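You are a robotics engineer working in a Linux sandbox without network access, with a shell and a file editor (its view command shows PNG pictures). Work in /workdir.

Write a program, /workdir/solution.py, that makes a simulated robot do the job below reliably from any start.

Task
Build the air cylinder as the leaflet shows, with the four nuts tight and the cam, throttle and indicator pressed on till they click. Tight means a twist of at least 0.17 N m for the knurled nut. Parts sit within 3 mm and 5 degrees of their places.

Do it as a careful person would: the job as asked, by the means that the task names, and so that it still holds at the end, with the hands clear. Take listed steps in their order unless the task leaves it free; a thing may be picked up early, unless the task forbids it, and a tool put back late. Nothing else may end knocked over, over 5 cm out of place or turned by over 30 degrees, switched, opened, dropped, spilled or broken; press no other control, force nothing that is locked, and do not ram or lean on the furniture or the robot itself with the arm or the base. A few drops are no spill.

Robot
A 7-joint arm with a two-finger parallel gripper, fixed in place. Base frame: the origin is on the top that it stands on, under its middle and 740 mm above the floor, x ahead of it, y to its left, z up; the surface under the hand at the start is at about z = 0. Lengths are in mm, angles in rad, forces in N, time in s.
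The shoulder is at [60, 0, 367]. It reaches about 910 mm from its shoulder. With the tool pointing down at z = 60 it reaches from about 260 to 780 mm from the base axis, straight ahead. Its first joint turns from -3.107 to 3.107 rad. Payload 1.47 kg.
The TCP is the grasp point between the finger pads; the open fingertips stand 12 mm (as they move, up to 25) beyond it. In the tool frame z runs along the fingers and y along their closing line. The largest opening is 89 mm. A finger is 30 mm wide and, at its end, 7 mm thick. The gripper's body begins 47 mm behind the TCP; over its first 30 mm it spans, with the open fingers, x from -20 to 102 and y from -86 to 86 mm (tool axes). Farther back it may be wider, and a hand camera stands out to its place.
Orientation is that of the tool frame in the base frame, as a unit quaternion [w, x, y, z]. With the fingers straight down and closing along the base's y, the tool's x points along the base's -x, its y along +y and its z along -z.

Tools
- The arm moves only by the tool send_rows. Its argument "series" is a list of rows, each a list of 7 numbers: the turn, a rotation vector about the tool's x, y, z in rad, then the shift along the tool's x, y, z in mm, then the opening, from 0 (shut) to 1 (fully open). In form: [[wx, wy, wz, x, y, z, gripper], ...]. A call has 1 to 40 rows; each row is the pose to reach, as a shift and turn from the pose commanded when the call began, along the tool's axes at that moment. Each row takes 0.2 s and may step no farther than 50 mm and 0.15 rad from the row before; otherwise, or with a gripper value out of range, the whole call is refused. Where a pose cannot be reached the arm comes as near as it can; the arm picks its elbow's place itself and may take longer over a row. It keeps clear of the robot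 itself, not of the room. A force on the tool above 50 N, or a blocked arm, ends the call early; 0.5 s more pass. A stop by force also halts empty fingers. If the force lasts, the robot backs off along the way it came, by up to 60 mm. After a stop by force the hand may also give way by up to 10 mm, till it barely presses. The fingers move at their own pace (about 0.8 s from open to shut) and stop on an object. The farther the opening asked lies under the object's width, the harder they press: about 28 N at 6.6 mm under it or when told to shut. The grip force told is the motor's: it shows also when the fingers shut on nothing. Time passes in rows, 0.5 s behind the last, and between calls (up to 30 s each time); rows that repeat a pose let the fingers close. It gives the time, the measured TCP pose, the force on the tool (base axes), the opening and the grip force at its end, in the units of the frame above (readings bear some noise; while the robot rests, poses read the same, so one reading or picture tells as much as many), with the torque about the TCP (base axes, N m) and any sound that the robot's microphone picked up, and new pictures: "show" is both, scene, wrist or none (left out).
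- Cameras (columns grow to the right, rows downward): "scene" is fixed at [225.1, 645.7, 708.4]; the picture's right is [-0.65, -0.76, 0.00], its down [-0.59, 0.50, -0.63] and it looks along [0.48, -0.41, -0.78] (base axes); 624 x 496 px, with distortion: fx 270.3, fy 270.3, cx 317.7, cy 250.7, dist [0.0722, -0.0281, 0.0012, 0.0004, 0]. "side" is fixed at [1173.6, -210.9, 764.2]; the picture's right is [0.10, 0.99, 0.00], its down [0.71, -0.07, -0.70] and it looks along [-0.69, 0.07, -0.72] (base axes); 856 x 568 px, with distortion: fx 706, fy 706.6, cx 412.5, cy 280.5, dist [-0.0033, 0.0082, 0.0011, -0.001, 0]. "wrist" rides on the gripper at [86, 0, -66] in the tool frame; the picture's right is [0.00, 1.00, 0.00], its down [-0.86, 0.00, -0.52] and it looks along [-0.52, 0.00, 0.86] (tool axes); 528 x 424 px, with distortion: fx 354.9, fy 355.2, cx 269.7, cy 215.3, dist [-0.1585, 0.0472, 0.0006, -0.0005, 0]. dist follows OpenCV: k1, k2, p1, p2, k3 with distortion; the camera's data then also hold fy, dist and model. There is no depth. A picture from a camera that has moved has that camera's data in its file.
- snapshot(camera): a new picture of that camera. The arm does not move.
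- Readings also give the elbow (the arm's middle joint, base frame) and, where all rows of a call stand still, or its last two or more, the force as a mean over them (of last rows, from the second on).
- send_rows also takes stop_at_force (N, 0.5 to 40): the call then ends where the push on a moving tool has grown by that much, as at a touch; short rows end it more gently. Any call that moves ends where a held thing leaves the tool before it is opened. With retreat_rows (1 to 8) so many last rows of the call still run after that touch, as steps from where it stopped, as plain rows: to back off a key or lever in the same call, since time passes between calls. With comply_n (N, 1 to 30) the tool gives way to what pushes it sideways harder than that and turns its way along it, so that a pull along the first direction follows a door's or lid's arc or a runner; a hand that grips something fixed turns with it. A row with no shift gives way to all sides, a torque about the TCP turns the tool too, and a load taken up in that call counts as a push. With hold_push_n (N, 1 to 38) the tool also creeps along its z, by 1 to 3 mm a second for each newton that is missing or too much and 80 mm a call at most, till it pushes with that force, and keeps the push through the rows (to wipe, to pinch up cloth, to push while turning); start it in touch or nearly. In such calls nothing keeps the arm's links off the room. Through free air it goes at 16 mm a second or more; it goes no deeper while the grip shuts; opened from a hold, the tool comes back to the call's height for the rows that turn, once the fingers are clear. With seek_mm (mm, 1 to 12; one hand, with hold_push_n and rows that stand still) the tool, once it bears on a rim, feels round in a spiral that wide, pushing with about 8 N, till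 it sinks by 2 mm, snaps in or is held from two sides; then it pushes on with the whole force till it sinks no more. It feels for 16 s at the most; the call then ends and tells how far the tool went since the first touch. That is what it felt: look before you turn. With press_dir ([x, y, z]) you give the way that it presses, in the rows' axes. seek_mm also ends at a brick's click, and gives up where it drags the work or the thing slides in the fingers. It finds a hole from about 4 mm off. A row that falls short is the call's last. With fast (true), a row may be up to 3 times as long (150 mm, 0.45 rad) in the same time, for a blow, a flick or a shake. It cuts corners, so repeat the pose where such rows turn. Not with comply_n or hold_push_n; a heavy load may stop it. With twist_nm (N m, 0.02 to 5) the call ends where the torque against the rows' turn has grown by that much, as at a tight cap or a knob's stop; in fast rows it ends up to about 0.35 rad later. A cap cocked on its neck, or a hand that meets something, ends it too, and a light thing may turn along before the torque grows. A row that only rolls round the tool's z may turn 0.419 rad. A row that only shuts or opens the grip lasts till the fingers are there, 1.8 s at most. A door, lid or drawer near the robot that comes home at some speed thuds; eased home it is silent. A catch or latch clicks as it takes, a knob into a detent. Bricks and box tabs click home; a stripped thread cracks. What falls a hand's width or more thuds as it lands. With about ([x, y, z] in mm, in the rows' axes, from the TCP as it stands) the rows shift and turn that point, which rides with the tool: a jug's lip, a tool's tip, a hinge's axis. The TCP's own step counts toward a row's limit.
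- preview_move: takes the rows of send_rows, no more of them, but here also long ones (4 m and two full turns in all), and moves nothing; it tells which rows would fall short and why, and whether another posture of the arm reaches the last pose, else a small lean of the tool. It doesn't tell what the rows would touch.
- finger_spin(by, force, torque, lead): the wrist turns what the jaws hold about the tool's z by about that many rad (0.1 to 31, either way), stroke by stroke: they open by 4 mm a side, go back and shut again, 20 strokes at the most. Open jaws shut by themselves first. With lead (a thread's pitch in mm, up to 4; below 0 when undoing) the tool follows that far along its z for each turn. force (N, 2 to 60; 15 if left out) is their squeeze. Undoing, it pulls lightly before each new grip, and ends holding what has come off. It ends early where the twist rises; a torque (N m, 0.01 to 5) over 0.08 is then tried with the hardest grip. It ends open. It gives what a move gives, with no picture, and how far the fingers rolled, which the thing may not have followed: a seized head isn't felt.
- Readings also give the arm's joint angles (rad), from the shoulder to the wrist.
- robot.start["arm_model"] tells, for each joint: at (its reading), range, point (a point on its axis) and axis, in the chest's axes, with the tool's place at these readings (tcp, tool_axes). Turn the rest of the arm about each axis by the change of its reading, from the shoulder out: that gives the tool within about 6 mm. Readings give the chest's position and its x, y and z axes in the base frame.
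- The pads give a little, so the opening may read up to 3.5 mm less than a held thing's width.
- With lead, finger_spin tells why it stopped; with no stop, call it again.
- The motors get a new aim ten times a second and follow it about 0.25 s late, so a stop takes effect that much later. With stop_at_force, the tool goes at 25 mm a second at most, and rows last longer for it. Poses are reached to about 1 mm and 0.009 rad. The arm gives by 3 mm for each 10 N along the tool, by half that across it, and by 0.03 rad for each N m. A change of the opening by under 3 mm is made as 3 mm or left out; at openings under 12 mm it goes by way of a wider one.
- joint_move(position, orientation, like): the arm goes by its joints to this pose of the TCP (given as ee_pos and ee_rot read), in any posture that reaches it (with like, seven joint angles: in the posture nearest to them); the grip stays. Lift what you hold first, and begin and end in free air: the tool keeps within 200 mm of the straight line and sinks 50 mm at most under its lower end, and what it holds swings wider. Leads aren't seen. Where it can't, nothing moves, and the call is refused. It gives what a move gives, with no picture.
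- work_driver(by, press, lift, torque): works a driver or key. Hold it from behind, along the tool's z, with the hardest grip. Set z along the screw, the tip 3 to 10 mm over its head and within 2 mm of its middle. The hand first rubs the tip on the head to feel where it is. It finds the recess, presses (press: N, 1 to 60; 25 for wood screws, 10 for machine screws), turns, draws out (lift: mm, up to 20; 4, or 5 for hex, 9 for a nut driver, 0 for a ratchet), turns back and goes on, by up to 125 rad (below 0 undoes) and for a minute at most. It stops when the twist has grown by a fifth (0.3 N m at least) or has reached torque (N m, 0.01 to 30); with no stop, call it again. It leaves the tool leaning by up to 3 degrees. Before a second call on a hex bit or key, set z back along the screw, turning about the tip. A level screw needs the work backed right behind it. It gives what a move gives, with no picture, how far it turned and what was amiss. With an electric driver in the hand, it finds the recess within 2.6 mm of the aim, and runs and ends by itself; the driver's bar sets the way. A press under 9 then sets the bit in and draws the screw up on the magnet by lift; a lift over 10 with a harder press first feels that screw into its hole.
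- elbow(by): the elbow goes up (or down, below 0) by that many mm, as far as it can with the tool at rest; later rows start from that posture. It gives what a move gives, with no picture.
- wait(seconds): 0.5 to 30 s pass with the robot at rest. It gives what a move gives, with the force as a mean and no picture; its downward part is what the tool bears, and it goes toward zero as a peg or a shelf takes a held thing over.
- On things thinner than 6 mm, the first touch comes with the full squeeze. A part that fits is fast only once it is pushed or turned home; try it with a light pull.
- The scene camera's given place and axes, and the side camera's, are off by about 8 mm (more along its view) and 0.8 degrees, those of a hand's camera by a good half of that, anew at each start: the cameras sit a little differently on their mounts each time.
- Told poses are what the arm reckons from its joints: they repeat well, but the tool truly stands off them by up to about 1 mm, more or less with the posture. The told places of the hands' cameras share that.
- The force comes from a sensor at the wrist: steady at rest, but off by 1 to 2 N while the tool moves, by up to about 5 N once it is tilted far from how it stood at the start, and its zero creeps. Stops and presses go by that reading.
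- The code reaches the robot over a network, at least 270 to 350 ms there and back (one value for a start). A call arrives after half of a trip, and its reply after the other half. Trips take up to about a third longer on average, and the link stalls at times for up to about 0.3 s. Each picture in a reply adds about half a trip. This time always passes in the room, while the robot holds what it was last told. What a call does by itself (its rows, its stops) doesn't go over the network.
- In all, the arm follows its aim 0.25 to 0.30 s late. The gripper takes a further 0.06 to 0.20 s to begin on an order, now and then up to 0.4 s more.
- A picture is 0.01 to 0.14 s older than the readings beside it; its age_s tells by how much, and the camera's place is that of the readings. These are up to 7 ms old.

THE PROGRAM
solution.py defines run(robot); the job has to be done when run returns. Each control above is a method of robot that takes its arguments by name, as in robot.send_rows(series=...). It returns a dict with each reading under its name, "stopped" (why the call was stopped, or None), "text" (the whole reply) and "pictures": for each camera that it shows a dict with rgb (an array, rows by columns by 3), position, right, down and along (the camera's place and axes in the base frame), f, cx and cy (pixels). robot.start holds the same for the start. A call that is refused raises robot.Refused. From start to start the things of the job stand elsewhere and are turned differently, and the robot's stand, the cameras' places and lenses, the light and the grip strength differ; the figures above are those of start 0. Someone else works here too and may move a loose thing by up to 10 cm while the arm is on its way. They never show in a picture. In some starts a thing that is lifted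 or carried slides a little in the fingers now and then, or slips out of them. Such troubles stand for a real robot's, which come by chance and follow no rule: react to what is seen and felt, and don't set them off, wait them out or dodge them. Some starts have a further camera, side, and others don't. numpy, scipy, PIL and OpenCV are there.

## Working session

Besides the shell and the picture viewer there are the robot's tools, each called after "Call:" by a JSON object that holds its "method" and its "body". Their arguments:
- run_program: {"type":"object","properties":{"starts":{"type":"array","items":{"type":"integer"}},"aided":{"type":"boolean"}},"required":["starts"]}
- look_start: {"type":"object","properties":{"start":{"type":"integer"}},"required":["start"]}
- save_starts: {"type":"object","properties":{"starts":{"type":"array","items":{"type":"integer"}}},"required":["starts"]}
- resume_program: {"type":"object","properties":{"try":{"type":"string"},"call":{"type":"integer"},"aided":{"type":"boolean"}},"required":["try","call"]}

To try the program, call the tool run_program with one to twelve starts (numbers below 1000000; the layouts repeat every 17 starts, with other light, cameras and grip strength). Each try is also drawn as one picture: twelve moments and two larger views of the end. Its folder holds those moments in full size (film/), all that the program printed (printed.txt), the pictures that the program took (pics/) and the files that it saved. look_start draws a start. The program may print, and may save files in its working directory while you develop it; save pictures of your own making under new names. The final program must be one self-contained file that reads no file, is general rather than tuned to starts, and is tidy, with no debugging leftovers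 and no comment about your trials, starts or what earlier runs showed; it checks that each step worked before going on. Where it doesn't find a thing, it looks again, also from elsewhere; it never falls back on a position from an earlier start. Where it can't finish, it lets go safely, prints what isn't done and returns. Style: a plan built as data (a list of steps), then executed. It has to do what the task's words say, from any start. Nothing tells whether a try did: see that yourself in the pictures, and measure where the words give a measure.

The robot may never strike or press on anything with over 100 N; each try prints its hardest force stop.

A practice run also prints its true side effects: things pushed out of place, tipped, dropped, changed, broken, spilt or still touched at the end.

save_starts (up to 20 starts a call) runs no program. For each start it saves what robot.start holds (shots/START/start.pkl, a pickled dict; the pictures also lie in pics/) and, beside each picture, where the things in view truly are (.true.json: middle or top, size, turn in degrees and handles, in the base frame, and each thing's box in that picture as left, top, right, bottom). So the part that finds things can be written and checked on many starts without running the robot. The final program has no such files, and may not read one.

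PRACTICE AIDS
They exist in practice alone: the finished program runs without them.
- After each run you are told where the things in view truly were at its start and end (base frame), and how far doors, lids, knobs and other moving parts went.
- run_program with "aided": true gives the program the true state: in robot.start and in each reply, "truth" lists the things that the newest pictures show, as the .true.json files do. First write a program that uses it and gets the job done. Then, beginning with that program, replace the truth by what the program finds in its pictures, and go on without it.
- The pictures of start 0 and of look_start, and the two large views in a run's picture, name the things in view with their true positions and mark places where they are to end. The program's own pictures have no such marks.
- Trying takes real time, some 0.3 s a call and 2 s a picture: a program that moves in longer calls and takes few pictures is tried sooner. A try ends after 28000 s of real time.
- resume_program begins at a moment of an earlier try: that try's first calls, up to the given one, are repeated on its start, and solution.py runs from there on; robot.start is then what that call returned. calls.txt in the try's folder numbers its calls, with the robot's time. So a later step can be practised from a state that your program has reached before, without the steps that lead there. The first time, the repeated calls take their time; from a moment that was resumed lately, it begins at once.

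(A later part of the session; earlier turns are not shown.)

```bash
cd /workdir && ls && ls src dev && wc -l src/* && cat mk.sh && cat src/p1_geom.py src/p2_shape.py
```

```text
cache
dev
mk.sh
pics
runs
shots
solution.py
src
src_018
start0
tab.py
v
dev:
c1_geom.py
c2_shape.py
c4_arm.py
cases.py
col.py
col2.py
col3.py
crops.py
data.py
dj.py
dump.py
e1.py
e2.py
e3.py
e4.py
e5.py
e6.py
e7.py
e8.py
e9.py
ed.py
exp1.py
exp2.py
g1.npy
g1.py
g2.npy
g2.py
g3.py
h_rec.py
ikfit.py
lib0.py
mont.py
replay.py
replay_old.py
rv.py
stub.py
t1.py
t10.py
t11.py
t12.py
t13.py
t14.py
t2.py
t20.py
t21.py
t22.py
t23.py
t24.py
t25.py
t26.py
t27.py
t3.py
t4.py
t5.py
t6.py
t7.py
t8.py
t9.py
tplan.py
x_drop.py
x_lib.py
x_vis.py

src:
p1_geom.py
p2_shape.py
p3_view.py
p4_find.py
p5_arm.py
p6_plan.py
p7_look.py
p8_job.py
  117 src/p1_geom.py
  176 src/p2_shape.py
  181 src/p3_view.py
  271 src/p4_find.py
  151 src/p5_arm.py
  325 src/p6_plan.py
  202 src/p7_look.py
  388 src/p8_job.py
 1811 total
#!/bin/sh
# dev build: sources + recorder + extras;   "final": sources without DEV lines
if [ "$1" = final ]; then cat src/p[1-8]*.py | grep -v '# DEV$' > /tmp/sol.py
else cat src/p[1-8]*.py dev/h_rec.py dev/stub.py "$@" > /tmp/sol.py; fi
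cp /tmp/sol.py solution.py; python -c "import solution"
"""Builds the air cylinder of the leaflet, guided by the wrist camera and the force sensor.

Lengths are in mm, angles in rad, forces in N and twists in N m. A pose is a 4 x 4 matrix in the
robot's base frame. A part's own frame has its origin in the middle of its foot and z along its axis.
"""
import contextlib
import functools
import itertools
import math
from dataclasses import dataclass, field, replace

import cv2
import numpy as np
from scipy.optimize import least_squares
from scipy.spatial.transform import Rotation

# ---------------------------------------------------------------- poses

UP = np.array([0.0, 0.0, 1.0])
QUARTER = math.pi / 2


def unit(v):
    v = np.asarray(v, float)
    return v / np.linalg.norm(v)


def wrap(angle):
    return (angle + math.pi) % math.tau - math.pi


def heading(v):
    return math.atan2(v[1], v[0])


def toward(angle):
    return np.array([math.cos(angle), math.sin(angle), 0.0])


def apart(a, b):
    """The level distance between two points."""
    return math.hypot(a[0] - b[0], a[1] - b[1])


def frame(at=(0, 0, 0), turn=(0, 0, 0)):
    """A pose from a place and a rotation vector or matrix."""
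    pose = np.eye(4)
    turn = np.array(turn, float)
    pose[:3, :3] = turn if turn.ndim == 2 else cv2.Rodrigues(turn)[0]
    pose[:3, 3] = at
    return pose


def twist(x):
    return frame(x[:3], x[3:6])


def planar(x, y, yaw=0.0, z=0.0):
    return frame((x, y, z), (0, 0, yaw))


def flat(pose):
    """The pose on the table that is nearest to a pose."""
    return planar(*pose[:2, 3], heading(pose[:3, 0]))


def inverse(pose):
    back = pose[:3, :3].T
    return frame(-back @ pose[:3, 3], back)


def apply(pose, points):
    return np.asarray(points, float) @ pose[:3, :3].T + pose[:3, 3]


def rotvec(pose):
    return Rotation.from_matrix(pose[:3, :3]).as_rotvec()


def squared_up(columns):
    return Rotation.from_matrix(np.column_stack(columns)).as_matrix()


def shifted(pose, by):
    return frame(by) @ pose


def raised(pose, by):
    return shifted(pose, UP * by)


def blend(a, b, share):
    step = inverse(a) @ b
    return a @ frame(step[:3, 3] * share, rotvec(step) * share)


def alike(a, b, shift=15, turn=0.25):
    step = inverse(a) @ b
    return np.linalg.norm(step[:3, 3]) < shift and np.linalg.norm(rotvec(step)) < turn


def tilt_of(pose):
    return math.acos(np.clip(pose[2, 2], -1, 1))


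def hand_pose(at, yaw, pitch=0.0):
    """Fingers down, camera side towards yaw; a positive pitch raises the camera side."""
    x = toward(yaw) * math.cos(pitch) + UP * math.sin(pitch)
    z = toward(yaw) * math.sin(pitch) - UP * math.cos(pitch)
    return frame(at, np.column_stack([x, np.cross(z, x), z]))


def yaw_and_pitch(pose):
    yaw = heading(pose[:3, 1]) + QUARTER
    return wrap(yaw), math.atan2(pose[:3, 2] @ toward(yaw), -pose[2, 2])


# ---------------------------------------------------------------- shapes

def circle(x, y, z, r, count):
    a = np.linspace(0, math.tau, count, endpoint=False)
    return np.c_[x + r * np.cos(a), y + r * np.sin(a), z + 0 * a]


class Shape:
    """The edges of a thing that show in pictures, and the solids that it is made of."""

    def __init__(self, rings=(), walls=(), lines=(), cylinders=(), boxes=()):
        self.cylinders = np.reshape(cylinders, (-1, 5)).astype(float)  # x, y, z0, z1, r
        self.boxes = np.reshape(boxes, (-1, 3, 2)).astype(float)       # low and high of x, y, z
        self.hulls = [np.vstack([circle(x, y, z, r, 16) for z in (z0, z1)]) for x, y, z0, z1, r in self.cylinders]
        self.hulls += [np.array(list(itertools.product(*box))) for box in self.boxes]
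        self.corners = np.vstack(self.hulls)
        points, tangents = [np.zeros((0, 3))], [np.zeros((0, 3))]
        for x, y, z, r in rings:
            points.append(circle(x, y, z, r, int(10 + 2 * r)))
            tangents.append(np.cross(UP, points[-1] - (x, y, z)) / r)
        for a, b in np.array(list(lines), float):
            count = int(3 + min(np.linalg.norm(b - a) / 5, 25))
            points.append(np.linspace(a, b, count + 2)[1:-1])
            tangents.append(np.tile(unit(b - a), (count, 1)))
        levels = [(x, y, z, r, side) for x, y, z0, z1, r in walls for side in (-1, 1)
                  for z in np.linspace(z0, z1, int(5 + (z1 - z0) / 6))[1:-1]]
        self.levels = np.reshape(levels, (-1, 5))
        self.points = np.vstack(points)
        self.tangents = np.vstack(tangents + [np.tile(UP, (len(levels), 1))])

    def edges(self, eye):
        """Points on the edges, with the outlines of round walls as seen from eye."""
        x, y, z, r, side = self.levels.T
        dx, dy = eye[0] - x, eye[1] - y
        a = np.arctan2(dy, dx) + side * np.arccos(r / np.maximum(np.hypot(dx, dy), r))
        return np.vstack([self.points, np.c_[x + r * np.cos(a), y + r * np.sin(a), z]])

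    def hides(self, eye, points, grow):
        """Which points lie behind the solids, these grown by a margin."""
        ray = points - eye
        ray[np.abs(ray) < 1e-9] = 1e-9
        hidden = np.zeros(len(points), bool)
        for x, y, z0, z1, r in self.cylinders:
            off = eye[:2] - (x, y)
            a, b = (ray[:, :2] ** 2).sum(1), ray[:, :2] @ off
            root = np.sqrt(np.maximum(b * b - a * (off @ off - (r + grow) ** 2), 0))
            ends = (np.array([[z0 - grow], [z1 + grow]]) - eye[2]) / ray[:, 2]
            hidden |= (np.maximum(np.maximum((-b - root) / a, ends.min(0)), 0)
                       < np.minimum(np.minimum((root - b) / a, ends.max(0)), 1))
        for box in self.boxes:
            ends = ((box + (-grow, grow)).T - eye)[:, None] / ray
            hidden |= np.maximum(ends.min(0).max(1), 0) < np.minimum(ends.max(0).min(1), 1)
        return hidden


def rectangle(x0, x1, y0, y1, z):
    corners = [(x0, y0, z), (x1, y0, z), (x1, y1, z), (x0, y1, z)]
    return list(zip(corners, corners[1:] + corners[:1]))


def turned(steps, rings=()):
    """A turned part from its steps (z0, z1, radius) and further rings (z, radius)."""
    rings = [(z, r) for z0, z1, r in steps for z in (z0, z1)] + list(rings)
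    steps = [(0, 0, *step) for step in steps]
    return Shape(rings=[(0, 0, z, r) for z, r in rings], walls=steps, cylinders=steps)


# In the frame of the cylinder's base, z is the cylinder's axis and the ports lie towards -y.
AXIS = (0, 0)
RODS = [(-28, 28), (28, -28), (28, 28), (-28, -28)]
THROTTLE_PORT, INDICATOR_PORT = (-22, -62), (22, -62)
PORTS = [THROTTLE_PORT, INDICATOR_PORT]
BLOCK_TOP, PORT_TOP, ROD_TOP = 29, 46, 126

BASE = Shape(
    rings=[(*port, PORT_TOP, 8) for port in PORTS] + [(*rod, ROD_TOP, 2.2) for rod in RODS]
    + [(*THROTTLE_PORT, PORT_TOP, 4.8), (*INDICATOR_PORT, PORT_TOP, 3.8), (*AXIS, 32.6, 19.3)],
    walls=[(*rod, BLOCK_TOP, 113, 2.7) for rod in RODS] + [(*port, BLOCK_TOP, 41, 8.5) for port in PORTS],
    lines=rectangle(-54.5, 54.5, -84.5, 54.5, 7.6) + rectangle(-38, 38, -78, 38, 27.8),
    cylinders=[(*rod, BLOCK_TOP, ROD_TOP, 2.8) for rod in RODS]
    + [(*port, BLOCK_TOP, PORT_TOP, 8) for port in PORTS] + [(*AXIS, BLOCK_TOP, 32.6, 19.3)],
    boxes=[(-54.5, 54.5, -84.5, 54.5, 0, 7.6), (-38, 38, -78, 38, 7.6, 27.8)])

CAP = Shape(
    rings=[(*AXIS, 35, 14), (*AXIS, 35, 8.3), (*AXIS, 19, 14)] + [(*rod, 19, 3.65) for rod in RODS],
    walls=[(*AXIS, 19, 35, 14)],
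    lines=rectangle(-38, 38, -38, 38, 5) + rectangle(-38, 38, -38, 38, 19),
    cylinders=[(*AXIS, 19, 35, 14), (*AXIS, 0, 5, 19.5)], boxes=[(-38, 38, -38, 38, 5, 19)])

HOLDER = Shape(lines=rectangle(-45, 45, -16, 16, 18) + rectangle(-45, 45, -16, 16, 0),
               boxes=[(-45, 45, -16, 16, 0, 18)])

# The leaflet stands on its x axis and leans back along y, towards the wall.
LEAFLET = Shape(boxes=[(-212, 212, 15 * k, 195, 0, 30 * (k + 1)) for k in range(9)])
SHEET = Shape(lines=itertools.pairwise([(-210, 133, 265), (-210, 0, 1), (0, 0, 1), (210, 0, 1), (210, 133, 265), (-210, 133, 265)]),
              boxes=[(-200, 200, 140, 190, 0, 2)])
WALL = Shape(boxes=[(-1500, 1500, 0, 900, 0, 900)])

# The robot and a post stand on a plate that overhangs a round pedestal.
PEDESTAL = Shape(cylinders=[(0, 0, 0, 70, 112), (60, 0, 100, 370, 62), (-105, 165, 100, 1200, 28)])
PLATE = Shape(boxes=[(-135, 135, -140, 220, 68, 100)])


@dataclass(frozen=True)
class Grip:
    station: float          # the place on the part's axis that comes between the pads
    width: float


@dataclass(frozen=True)
class Kind:
    shape: Shape
    height: float
    colours: tuple          # of the shape's solids; it is first looked for by the first
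    tilts: tuple = (0,)     # the tilts of its axis at which it can rest, in degrees
    grips: tuple = ()
    tips: float = None      # where the fingertips are when it is set in place from straight above
    count: int = 1

    def resting(self, at, yaw, tilt):
        """Its pose when it rests on the level of at, with its middle above at and leaning towards yaw."""
        pose = planar(0, 0, yaw) @ frame(turn=(0, tilt, 0))
        x, y, _ = apply(pose, UP * self.height / 2)
        return shifted(pose, np.subtract(at, (x, y, apply(pose, self.shape.corners)[:, 2].min())))


KINDS = {
    "holder": Kind(HOLDER, 18, ("grey",)),
    "cap": Kind(CAP, 35, ("blue",) * 3, (0, 180, 90), (Grip(14, 76), Grip(31, 28)), 8),
    "piston": Kind(turned([(0, 16, 19.5), (16, 118, 5), (118, 126.7, 3.4)]), 128, ("yellow", None, None), (0, 98.3),
                   (Grip(50, 10), Grip(75, 10), Grip(105, 10)), 92),
    "cam": Kind(turned([(0, 14, 11), (14, 23, 6)]), 23, ("red",) * 2, (0, 180, 90), (Grip(9, 22), Grip(15, 22), Grip(3, 22)), 3),
    "sleeve": Kind(turned([(0, 20, 10)], [(20, 5.7)]), 20, ("orange",), (0, 90), (Grip(11, 20), Grip(16, 20)), 7),
    "barrel": Kind(turned([(0, 70, 23.5)], [(70, 20)]), 70, ("glass",), (0, 90), (Grip(40, 47), Grip(55, 47)), 48),
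    "indicator": Kind(turned([(13.2, 33.4, 8), (0, 13.2, 2.9), (33.4, 36.7, 6.5)], [(41, 2.3)]), 41,
                      ("teal", "grey", None), (90,), (Grip(27, 16),)),
    "throttle": Kind(turned([(13.5, 35.4, 8.55), (0, 13.5, 4), (40.7, 48, 5.9)]), 48, ("grey", "grey", "brass"), (90,),
                     (Grip(28, 17),)),
    "bush": Kind(turned([(14, 24, 11), (0, 14, 7.85)], [(24, 5.5)]), 24, ("bronze",) * 2, (0, 180, 77, 90),
                 (Grip(19, 22), Grip(23, 22), Grip(15, 22)), 14),
    "spring": Kind(turned([(1, 42, 17.6)], [(42, 15.6)]), 43, ("grey",), (0, 90), (Grip(24, 36),), 26),
    "nut": Kind(turned([(5.2, 17, 10.9), (0, 5.2, 6.3)], [(17, 3.5)]), 17, ("dark",) * 2, (0, 180, 47, 90),
                (Grip(11, 22), Grip(16, 22), Grip(6.5, 22)), 7, count=4),
}

MAX_GAP = 88.9


def fingertips(gap):
    """How far the fingertips stand beyond the TCP; the jaws swing on 55 mm links."""
    return math.sqrt(55 ** 2 - (gap / 2 - 9) ** 2) - 29.8


def finger_boxes(gap, tip):
    layers = [(16, 7, 0, 40), (11, 13, 6, 45), (14, 19, 38, 55), (10, 44, 52, 80)]
    return [(-wide, wide, *sorted((side * gap / 2, side * (gap / 2 + thick))), tip - top, tip - foot)
            for wide, thick, foot, top in layers for side in (-1, 1)]


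@functools.cache
def hand_points(gap, shut_to=None):
    """Points on the hand and its camera; with shut_to the fingers are as long as they get in shutting."""
    boxes = finger_boxes(gap, fingertips(gap if shut_to is None else shut_to)) + [
        (-22, 22, -55, 55, -77, -47), (-31, 31, -55, 55, -120, -77), (-41, 41, -50, 50, -160, -120),
        (-57, -30, -22, 22, -128, -78), (68, 117, -28, 28, -110, -55), (35, 80, -10, 10, -138, -95),
        (-46, 46, -46, 46, -295, -160)]
    points = []
    for box in np.reshape(boxes, (-1, 3, 2)).astype(float):
        grid = np.array(list(itertools.product(*(np.linspace(a, b, int((b - a) / 8) + 2) for a, b in box))))
        points.append(grid[np.isin(grid[:, 0], box[0]) | (grid[:, 2] == box[2, 1])])
    return np.vstack(points)


EMPTY_HAND = np.vstack([hand_points(gap) for gap in (0, 45, MAX_GAP)])
```

```bash
cd /workdir && cat src/p3_view.py src/p4_find.py
```

```text
# ---------------------------------------------------------------- pictures

TOLD_MOUNT = frame((86, 0, -66), squared_up([(0, 1, 0), (-0.8557, 0, -0.5175), (-0.5175, 0, 0.8557)]))
TABLE_GREEN = np.array([105, 128, 107], np.float32)

# A colour is a range of warmth, of greenness and of lightness, as logarithms of ratios to the table's colour.
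COLOURS = {
    "table": ((-0.05, 0.05), (-0.045, 0.06), (-1.2, 0.7)),
    "glass": ((-0.3, -0.055), (-0.1, 0.08), (-0.9, 0.15)),
    "blue": ((-9, -0.45), (-0.5, 0.07), (-1.6, 1)),
    "teal": ((-9, -0.35), (0.1, 9), (-1.3, 1)),
    "red": ((0.4, 9), (-9, -0.45), (-9, 1)),
    "yellow": ((0.45, 9), (0.1, 9), (-9, 1)),
    "brass": ((0.3, 9), (-0.08, 9), (-1.5, 1)),
    "orange": ((0.75, 9), (-0.42, 0.13), (-9, 1)),
    "bronze": ((0.22, 0.9), (-0.35, 0.14), (-1.6, 1)),
    "grey": ((-0.15, 0.25), (-0.3, -0.045), (-9, 1.3)),
    "dark": ((-0.08, 0.25), (-0.3, -0.04), (-9, -0.3)),
    "white": ((-0.15, 0.25), (-0.3, -0.08), (0.05, 1.3)),
}


class Camera:
    """What is learnt of the wrist camera: how it sits on the hand, and how it renders the table's green."""

    def __init__(self):
        self.mount = TOLD_MOUNT
        self.offsets, self.greens = [], []

    def view(self, picture, tcp, gap):
        axes = squared_up([picture["right"], picture["down"], picture["along"]])
        tool = frame(picture["position"], axes) @ inverse(TOLD_MOUNT)
        self.offsets.append(tcp - tool[:3, 3])
        samples = picture["rgb"][::4, ::4].reshape(-1, 3).astype(np.float32)
        red, green, blue = samples.T
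        samples = samples[(green > 1.1 * red) & (green > 1.05 * blue) & (green > 50)]
        if len(samples) > 400 or not self.greens:
            self.greens.append(np.median(samples, axis=0) if len(samples) else TABLE_GREEN)
        cast = np.median([seen / seen[1] for seen in self.greens[:12]], axis=0)
        return View(self, picture, shifted(tool, np.median(self.offsets, axis=0)), gap, cast * self.greens[-1][1])


class View:
    """A picture of the wrist camera, with the pose of the tool that it was taken from."""

    def __init__(self, camera, picture, tool, gap, green):
        self.camera, self.tool, self.green = camera, tool, green
        self.lens = np.array([[picture["f"], 0, picture["cx"]], [0, picture["fy"], picture["cy"]], [0, 0, 1]])
        self.dist = np.array(picture["dist"], float)
        self.image = cv2.GaussianBlur(picture["rgb"].astype(np.float32), (0, 0), 0.6)
        self.size = self.image.shape[1::-1]
        self.fingers = Shape(boxes=finger_boxes(gap, fingertips(gap)))
        self.masks = {}

    @property
    def pose(self):
        return self.tool @ self.camera.mount

    def tones(self):
        balanced = cv2.GaussianBlur(self.image, (0, 0), 0.8) * (TABLE_GREEN / self.green)
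        red, green, blue = np.log((balanced + 6) / (TABLE_GREEN + 6)).transpose(2, 0, 1)
        return np.dstack([red - blue, green - (red + blue) / 2, green])

    def shows(self, colour):
        """Which pixels have a colour."""
        if colour not in self.masks:
            self.masks[colour] = cv2.inRange(self.tones, *np.array(COLOURS[colour], float).T) > 0
        return self.masks[colour]

    def glare(self):
        """Which pixels are too bright to tell their colour."""
        return self.image.max(2) > 248

    def clear_of(self, solids, level=0):
        """Which pixels show a level past the fingers and these solids."""
        grid = np.dstack(np.meshgrid(*(np.arange(1.5, count, 4) for count in self.size)))
        eye, points = self.pose[:3, 3], self.onto(grid, level + 4)
        hidden = np.zeros(len(points), bool)
        for shape, pose in [(self.fingers, self.tool), *solids]:
            key = shape, pose.tobytes(), eye.tobytes(), level
            if key not in self.masks:
                self.masks[key] = shape.hides(apply(inverse(pose), eye), apply(inverse(pose), points), 2.5)
            hidden |= self.masks[key]
        return cv2.resize(hidden.reshape(grid.shape[:2]).view(np.uint8), self.size, interpolation=cv2.INTER_NEAREST) == 0

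    def pixels(self, points):
        """Where points in the camera's frame show."""
        x, y = (points[:, :2] / np.maximum(points[:, 2:], 1)).T
        k1, k2, p1, p2, k3 = self.dist
        r = np.minimum(x * x + y * y, 2)
        gain = 1 + r * (k1 + r * (k2 + r * k3))
        return np.c_[x * gain + 2 * p1 * x * y + p2 * (r + 2 * x * x),
                     y * gain + 2 * p2 * x * y + p1 * (r + 2 * y * y)] @ self.lens[:2, :2] + self.lens[:2, 2]

    def project(self, points):
        return self.pixels(apply(inverse(self.pose), points))

    def scale(self, point):
        """Pixels to the millimetre at a point."""
        return self.lens[0, 0] / np.linalg.norm(point - self.pose[:3, 3])

    def sees(self, points):
        """Which points are in the picture and not behind a finger."""
        local = apply(inverse(self.pose), points)
        u, v = self.pixels(local).T
        columns, rows = self.size
        return ((local[:, 2] > 20) & (u > 3) & (u < columns - 4) & (v > 3) & (v < rows - 4)
                & ~self.fingers.hides(self.camera.mount[:3, 3], apply(self.camera.mount, local), 0.7))

    def onto(self, pixels, z):
        """Where the rays through these pixels meet the level z."""
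        flat = cv2.undistortPoints(np.reshape(pixels, (-1, 1, 2)).astype(float), self.lens, self.dist)[:, 0]
        rays, eye = np.c_[flat, np.ones(len(flat))] @ self.pose[:3, :3].T, self.pose[:3, 3]
        return eye + rays * ((z - eye[2]) / np.minimum(rays[:, 2], -0.05))[:, None]

    def outline(self, shape, pose):
        """The pixels of a shape's edge points."""
        local = inverse(self.pose) @ pose
        return self.pixels(apply(local, shape.edges(inverse(local)[:3, 3])))

    def find_edges(self, shape, pose, reach, others=()):
        """Look across each edge of a shape for the nearest strong change of colour."""
        eye = self.pose[:3, 3]
        own_eye = apply(inverse(pose), eye)
        own = shape.edges(own_eye)
        points = apply(pose, own)
        seen = self.sees(points) & ~shape.hides(own_eye, own, -0.3)
        for other, place in others:
            seen &= ~other.hides(apply(inverse(place), eye), apply(inverse(place), points), 0.3)
        at = self.project(points)
        along = self.project(apply(pose, own + 0.1 * shape.tangents)) - at
        along /= np.linalg.norm(along, axis=1, keepdims=True) + 1e-9
        across = along[:, ::-1] * (1, -1)
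        steps = np.arange(-reach - 1, reach + 1.01, 0.25)
        grid = at[:, None] + across[:, None] * steps[:, None]
        profile = np.mean([cv2.remap(self.image, (grid + k * along[:, None]).astype(np.float32), None,
                                     cv2.INTER_CUBIC, borderMode=cv2.BORDER_REPLICATE) for k in (-1, 0, 1)], 0)
        slope = np.linalg.norm(profile[:, 4:] - profile[:, :-4], axis=2)
        before, here, after, steps = slope[:, :-2], slope[:, 1:-1], slope[:, 2:], steps[3:-3]
        merit = here * ((here >= before) & (here > after)) * np.exp(-(steps / reach) ** 2)
        best = np.arange(len(at)), merit.argmax(1)
        bend = np.minimum(before[best] - 2 * here[best] + after[best], -1e-6)
        offset = steps[best[1]] + np.clip(0.125 * (before[best] - after[best]) / bend, -0.25, 0.25)
        weight = seen * (merit[best] > 0) * np.clip((here[best] - 2.5) / 8, 0, 1)
        return at + across * offset[:, None], across, weight, seen


@dataclass
class Fit:
    x: np.ndarray
    match: float            # share of the visible edge points that lie on an edge of the picture
    count: int              # visible edge points


def fit(sightings, guess, spread, reaches=(6, 4, 2.5, 1.5), others=()):
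    """Adjust x till the shapes of sightings(x), each (view, shape, pose), lie on the pictures' edges."""
    x = guess = np.array(guess, float)
    stiffness = np.diag(0.25 / np.square(spread))
    nudges = np.diag(np.minimum(spread, 1) * 1e-3)
    for reach in reaches:
        found = [view.find_edges(shape, pose, reach, others) for view, shape, pose in sightings(x)]
        target, across, weight, seen = (np.concatenate(column) for column in zip(*found))

        def misses(at):
            drawn = np.vstack([view.outline(shape, pose) for view, shape, pose in sightings(at)])
            return ((drawn - target) * across).sum(1)

        miss = misses(x)
        slopes = np.column_stack([(misses(x + nudge) - miss) / nudge.sum() for nudge in nudges])
        step = np.zeros(len(x))
        for scale in np.maximum(0.6 * reach * 0.8 ** np.arange(10), 0.4):
            trust = weight / (1 + ((miss + slopes @ step) / scale) ** 2) ** 2
            step = -np.linalg.solve(slopes.T @ (slopes * trust[:, None]) + stiffness,
                                    slopes.T @ (trust * miss) + stiffness @ (x - guess))
        x = x + step
    close = np.abs(miss + slopes @ step) < 0.7
    return Fit(x, float((weight * close).sum() / max(seen.sum(), 1)), int(seen.sum()))


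# ---------------------------------------------------------------- the table

class Terrain:
    """The height of what stands at each place of the table, all things widened by a margin."""

    CORNER, SIZE = np.array([-300, -1100]), (2200, 1500)

    def __init__(self, solids, margin):
        self.heights = np.zeros(self.SIZE, np.int16)
        hulls = [apply(pose, hull) for shape, pose in solids for hull in shape.hulls]
        for hull in sorted(hulls, key=lambda points: points[:, 2].max()):
            outline = cv2.convexHull(np.rint(hull[:, :2] - self.CORNER).astype(np.int32))
            top = round(hull[:, 2].max())
            cv2.fillConvexPoly(self.heights, outline, top)
            cv2.polylines(self.heights, [outline], True, top, 2 * margin)

    def height(self, points):
        x, y = np.clip(np.rint(points[:, :2] - self.CORNER).astype(int), 0, np.array(self.SIZE[::-1]) - 1).T
        return self.heights[y, x]

    def depth(self, points):
        """How far the points would have to rise to be clear of everything."""
        return float((self.height(points) - points[:, 2]).max())


@dataclass(eq=False)
class Thing:
    name: str
    pose: np.ndarray
    lost: bool = False      # then the pose tells where to begin looking
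    failed: list = field(default_factory=list)  # poses of the hand that did not get hold of it

    @property
    def kind(self):
        return KINDS[self.name]

    @property
    def middle(self):
        return apply(self.pose, UP * self.kind.height / 2)

    @property
    def lying(self):
        return math.sin(tilt_of(self.pose)) > 0.2

    @property
    def upended(self):
        return tilt_of(self.pose) > 3


class Table:
    """What is known of the things on the table."""

    def __init__(self):
        self.fixtures = [(PEDESTAL, np.eye(4))]
        self.base = None
        self.built = []     # the steps whose parts are in their places
        self.loose = []
        self.outline = None

    def build(self, part, step):
        self.loose.remove(part)
        self.built.append(step)

    def unbuild(self, step):
        self.built.remove(step)
        self.loose.append(Thing(step.name, self.base @ step.seat, lost=True))

    def assembly(self, base):
        return [(BASE, base)] + [(KINDS[step.name].shape, base @ step.seat) for step in self.built]

    def solids(self, without=None, assembly=True, plate=True):
        solids = self.fixtures + [(thing.kind.shape, thing.pose) for thing in self.loose
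                                  if thing is not without and not thing.lost]
        if assembly and self.base is not None:
            solids += self.assembly(self.base)
        return solids + [(PLATE, np.eye(4))] * plate

    def inside(self, point):
        """How far a point is from the table's edge."""
        return cv2.pointPolygonTest(self.outline, (float(point[0]), float(point[1])), True)


# ---------------------------------------------------------------- finding things

MIN_OVERLAP, MIN_MATCH = 0.42, 0.33     # of its colours and of its edges, for a thing to count as seen


def nudged(kind, pose, x):
    """A pose shifted along the table and turned about the thing's middle."""
    middle = frame(apply(pose, UP * kind.height / 2))
    return middle @ planar(*x) @ inverse(middle) @ pose


def rested(kind, pose):
    """The nearest pose in which a part rests on the table."""
    tilt = math.radians(min(kind.tilts, key=lambda degrees: abs(math.radians(degrees) - tilt_of(pose))))
    yaw = heading(pose[:3, 2] if math.sin(tilt) > 0.2 else pose[:3, 0] * math.cos(tilt))
    return kind.resting(apply(pose, UP * kind.height / 2) * (1, 1, 0), yaw, tilt)


def refine(kind, pose, views, spread, lift=0.001):
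    """Fit a resting part's place and turn to pictures; gives the pose and how well the edges match."""
    turns = kind.shape.boxes.size or math.sin(tilt_of(pose)) > 0.2
    found = fit(lambda x: [(view, kind.shape, nudged(kind, pose, x)) for view in views], np.zeros(4),
                (spread, spread, spread / 20 if turns else 1e-4, lift), (2.5 * spread, 1.5 * spread, 2, 1.5))
    return nudged(kind, pose, found.x), found.match


def closed(mask, radius):
    size = 2 * math.ceil(radius) + 1
    return cv2.morphologyEx(mask.view(np.uint8), cv2.MORPH_CLOSE, cv2.getStructuringElement(cv2.MORPH_ELLIPSE, (size, size)))


def middle_of(pixels):
    """The middle of the area that pixels span."""
    sums = cv2.moments(cv2.convexHull(pixels.astype(np.float32)))
    return np.array([sums["m10"], sums["m01"]]) / max(sums["m00"], 1e-9)


def patches(view, mask, z, least, most):
    """The middles, in pixels, of a mask's patches that measure from least to most across at the level z."""
    joined = closed(mask, min(2 * view.scale(view.onto(view.lens[:2, 2], z)[0]), 6))
    for outline in cv2.findContours(joined, cv2.RETR_LIST, cv2.CHAIN_APPROX_SIMPLE)[0]:
        if cv2.contourArea(cv2.convexHull(outline)) > 12 and cv2.contourArea(outline, True) < 0:
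            middle = middle_of(outline)
            if least < 2 * cv2.minEnclosingCircle(outline)[1] / view.scale(view.onto(middle, z)[0]) < most:
                yield middle


def overlap(view, clear, kind, pose):
    """How well a thing at a pose covers the patch of its colours, from 0 to 1; None if it is mostly hidden."""
    local = inverse(view.pose) @ pose
    hulls = [apply(local, hull) for hull in kind.shape.hulls]
    if min(hull[:, 2].min() for hull in hulls) < 25:
        return None
    drawn, scale = [view.pixels(hull) for hull in hulls], view.scale(pose[:3, 3])
    low, high = np.rint(np.vstack(drawn).min(0) - 6 * scale), np.vstack(drawn).max(0) + 6 * scale
    if (high < 0).any() or (low > view.size).any():
        return None
    solids = np.full((high - low).astype(int)[::-1], -1, np.int16)
    for k in np.argsort([-np.linalg.norm(hull.mean(0)) for hull in hulls]):
        cv2.fillConvexPoly(solids, cv2.convexHull(np.rint(8 * (drawn[k] - low)).astype(np.int32)), int(k), shift=3)

    def window(mask):
        return cv2.warpAffine(mask.view(np.uint8), np.c_[np.eye(2), -low], solids.shape[::-1], flags=cv2.INTER_NEAREST) > 0

    counted, painted = window(clear), np.array([*kind.colours, ""], str)[solids]
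    if counted[painted == kind.colours[0]].mean() < 0.55:
        return None
    shares = []
    for colour in dict.fromkeys(filter(None, kind.colours)):
        own = painted == colour
        shown = closed(window(view.shows(colour)) | own & window(view.glare), min(2 * scale, 6)) > 0
        judged = counted & (own | (solids < 0))
        if (own & counted).sum() > 5:
            shares.append((own & shown & judged).sum() / ((own | shown) & judged).sum())
    return float(np.average(shares, weights=(2, 1)[:len(shares)])) if shares else None


def guesses(view, clear, name, tilts, level, fits):
    """For each patch of a kind's colour, the resting poses that cover it best."""
    kind = KINDS[name]
    coloured = np.vstack([hull for hull, colour in zip(kind.shape.hulls, kind.colours) if colour == kind.colours[0]])
    centre = (coloured.min(0) + coloured.max(0)) / 2
    across = 2 * np.linalg.norm(coloured - centre, axis=1).max()
    for pixel in patches(view, view.shows(kind.colours[0]) & clear, level + 10, 0.45 * across, 1.4 * across + 12):
        for tilt in np.radians(tilts):
            lying, rated = math.sin(tilt) > 0.2, []
            for yaw in np.arange(24) * math.tau / 24 if lying or kind.shape.boxes.size else [0.0]:
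                pose = kind.resting(UP * level, yaw, tilt)
                middle = apply(pose, centre)
                target = view.onto(pixel, middle[2])[0]
                pose = shifted(pose, target - middle)
                pose = shifted(pose, target - view.onto(middle_of(view.project(apply(pose, coloured))), middle[2])[0])
                if fits(Thing(name, pose)):
                    rated.append((overlap(view, clear, kind, pose) or 0, yaw, pose))
            rated.sort(key=lambda one: -one[0])
            reverse = [one for one in rated if lying and abs(wrap(one[1] - rated[0][1])) > 2.6]
            yield from (pose for share, _, pose in rated[:1] + reverse[:1] if share > 0.35)


def find(name, views, solids, fits, tilts, levels=(0,)):
    """The things of a kind that show past these solids, the surest first; fits tells where one can be."""
    kind, found = KINDS[name], []
    for level in levels:
        clears = {view: view.clear_of(solids, level) for view in views}
        for view, pose in ((view, pose) for view in views for pose in guesses(view, clears[view], name, tilts, level, fits)):
            pose, _ = refine(kind, pose, [view], 2.0)
            shares = {other: overlap(other, clear, kind, pose) for other, clear in clears.items()}
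            shares = {other: share for other, share in shares.items() if share is not None}
            share = np.mean(list(shares.values()) or 0)
            if share > MIN_OVERLAP:
                pose, match = refine(kind, pose, list(shares), 1.5, 3.0 if level else 0.001)
                usual = abs(tilt_of(pose) - math.radians(kind.tilts[0])) < 0.1
                if match > MIN_MATCH:
                    found.append((share + 0.5 * match + 0.05 * usual - 0.1 * bool(level) - 0.15 / len(shares), Thing(name, pose)))
                    found[-1][1].info = (found[-1][0], share, match, len(shares))  # DEV
    things = []
    for _, thing in sorted(found, key=lambda one: -one[0]):
        if all(apart(thing.middle, other.middle) > 18 for other in things):
            things.append(thing)
    return things


def bases_in(view, near=None, built=()):
    """The poses of the base that go with a pair of blue ports, or lie about near, with their fits; best first."""
    tops = [view.onto(pixel, PORT_TOP)[0] for pixel in patches(view, view.shows("blue"), PORT_TOP, 9, 26)]
    poses = [] if near is None else [near @ planar(x, y) for x in (-5, 0, 5) for y in (-5, 0, 5)]
    for a, b in itertools.permutations(tops, 2):
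        if abs(apart(a, b) - 44) < 6:
            poses.append(planar(*a[:2], heading(b - a)) @ planar(*np.negative(THROTTLE_PORT)))
    fits = [fit(lambda x: [(view, BASE, pose @ twist(x))], np.zeros(6), (5, 5, 4, 0.01, 0.01, 0.05), (8, 5, 3, 2),
                [(shape, pose @ seat) for shape, seat in built]) for pose in poses]
    return sorted(((found.match, pose @ twist(found.x)) for found, pose in zip(fits, poses) if found.count > 120),
                  key=lambda one: -one[0])


CELL = 5                # of the plan of the table


def from_above(views, colour):
    """For each cell of the table's plan, the share of the views that show a colour there."""
    x, y = np.meshgrid(*(np.arange(0, count, CELL) + start for count, start in zip(Terrain.SIZE[::-1], Terrain.CORNER)))
    cells = np.c_[x.ravel(), y.ravel(), np.zeros(x.size)]
    votes, voters = np.zeros((2, *x.shape), np.float32)
    for view in views:
        pixels = view.project(cells).reshape(*x.shape, 2).astype(np.float32)
        clear = view.clear_of([])
        votes += cv2.remap((clear & view.shows(colour)).view(np.uint8), pixels, None, cv2.INTER_NEAREST)
        voters += cv2.remap(clear.view(np.uint8), pixels, None, cv2.INTER_NEAREST)
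    return votes / np.maximum(voters, 1)


def find_outline(views):
    """The corners of the green table, or None."""
    green = cv2.morphologyEx((from_above(views, "table") > 0.6).view(np.uint8), cv2.MORPH_OPEN, np.ones((7, 7), np.uint8))
    pieces = cv2.findContours(green, cv2.RETR_EXTERNAL, cv2.CHAIN_APPROX_SIMPLE)[0]
    if not pieces:
        return None
    return (cv2.boxPoints(cv2.minAreaRect(max(pieces, key=cv2.contourArea))) * CELL + Terrain.CORNER).astype(np.float32)


def find_leaflet(views, outline):
    """The leaflet's pose, from its foot: a long white edge within the table, with green before and beside it."""
    within = cv2.fillConvexPoly(np.zeros(np.array(Terrain.SIZE) // CELL, np.uint8),
                                np.rint((outline - Terrain.CORNER) / CELL).astype(np.int32), 1)
    plan = cv2.erode(within, np.ones((9, 9), np.uint8)) * (from_above(views, "white") - from_above(views, "table"))
    grid = np.dstack([*np.meshgrid(*[np.arange(-260, 261, CELL)] * 2), np.zeros((105, 105))])
    best = []
    for yaw in np.radians(np.arange(0, 360, 4)):
        x, y, _ = (grid @ planar(0, 0, yaw)[:3, :3]).transpose(2, 0, 1)
        sheet = (abs(x) < 210) & (y > 0) & (y < 40)
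        around = (abs(x) < 245) & (y > -30) & (y < 20) & ~sheet
        _, merit, _, cell = cv2.minMaxLoc(cv2.filter2D(plan, -1, sheet / sheet.sum() - around / around.sum()))
        best.append((merit, *(np.multiply(cell, CELL) + Terrain.CORNER), yaw))
    merit, *place = max(best)
    rough = planar(*place)
    found = max((fit(lambda x: [(view, SHEET, rough @ planar(*x)) for view in views], (along, 0, 0), (15, 8, 0.04), (10, 6, 3, 2))
                 for along in (-20, 0, 20)), key=lambda one: one.match)
    note("leaflet", merit, found)  # DEV
    return rough @ planar(*found.x) if merit > 0.9 else None


def wall_behind(leaflet, outline):
    """The pose of the wall, which runs along the table's edge behind the leaflet."""
    middle = outline.mean(0)
    edges = [(a + b) / 2 - middle for a, b in zip(outline, np.roll(outline, 1, axis=0))]
    back = max(edges, key=lambda edge: unit(edge) @ leaflet[:2, 1])
    return planar(*(middle + back), heading(back) - QUARTER)
```

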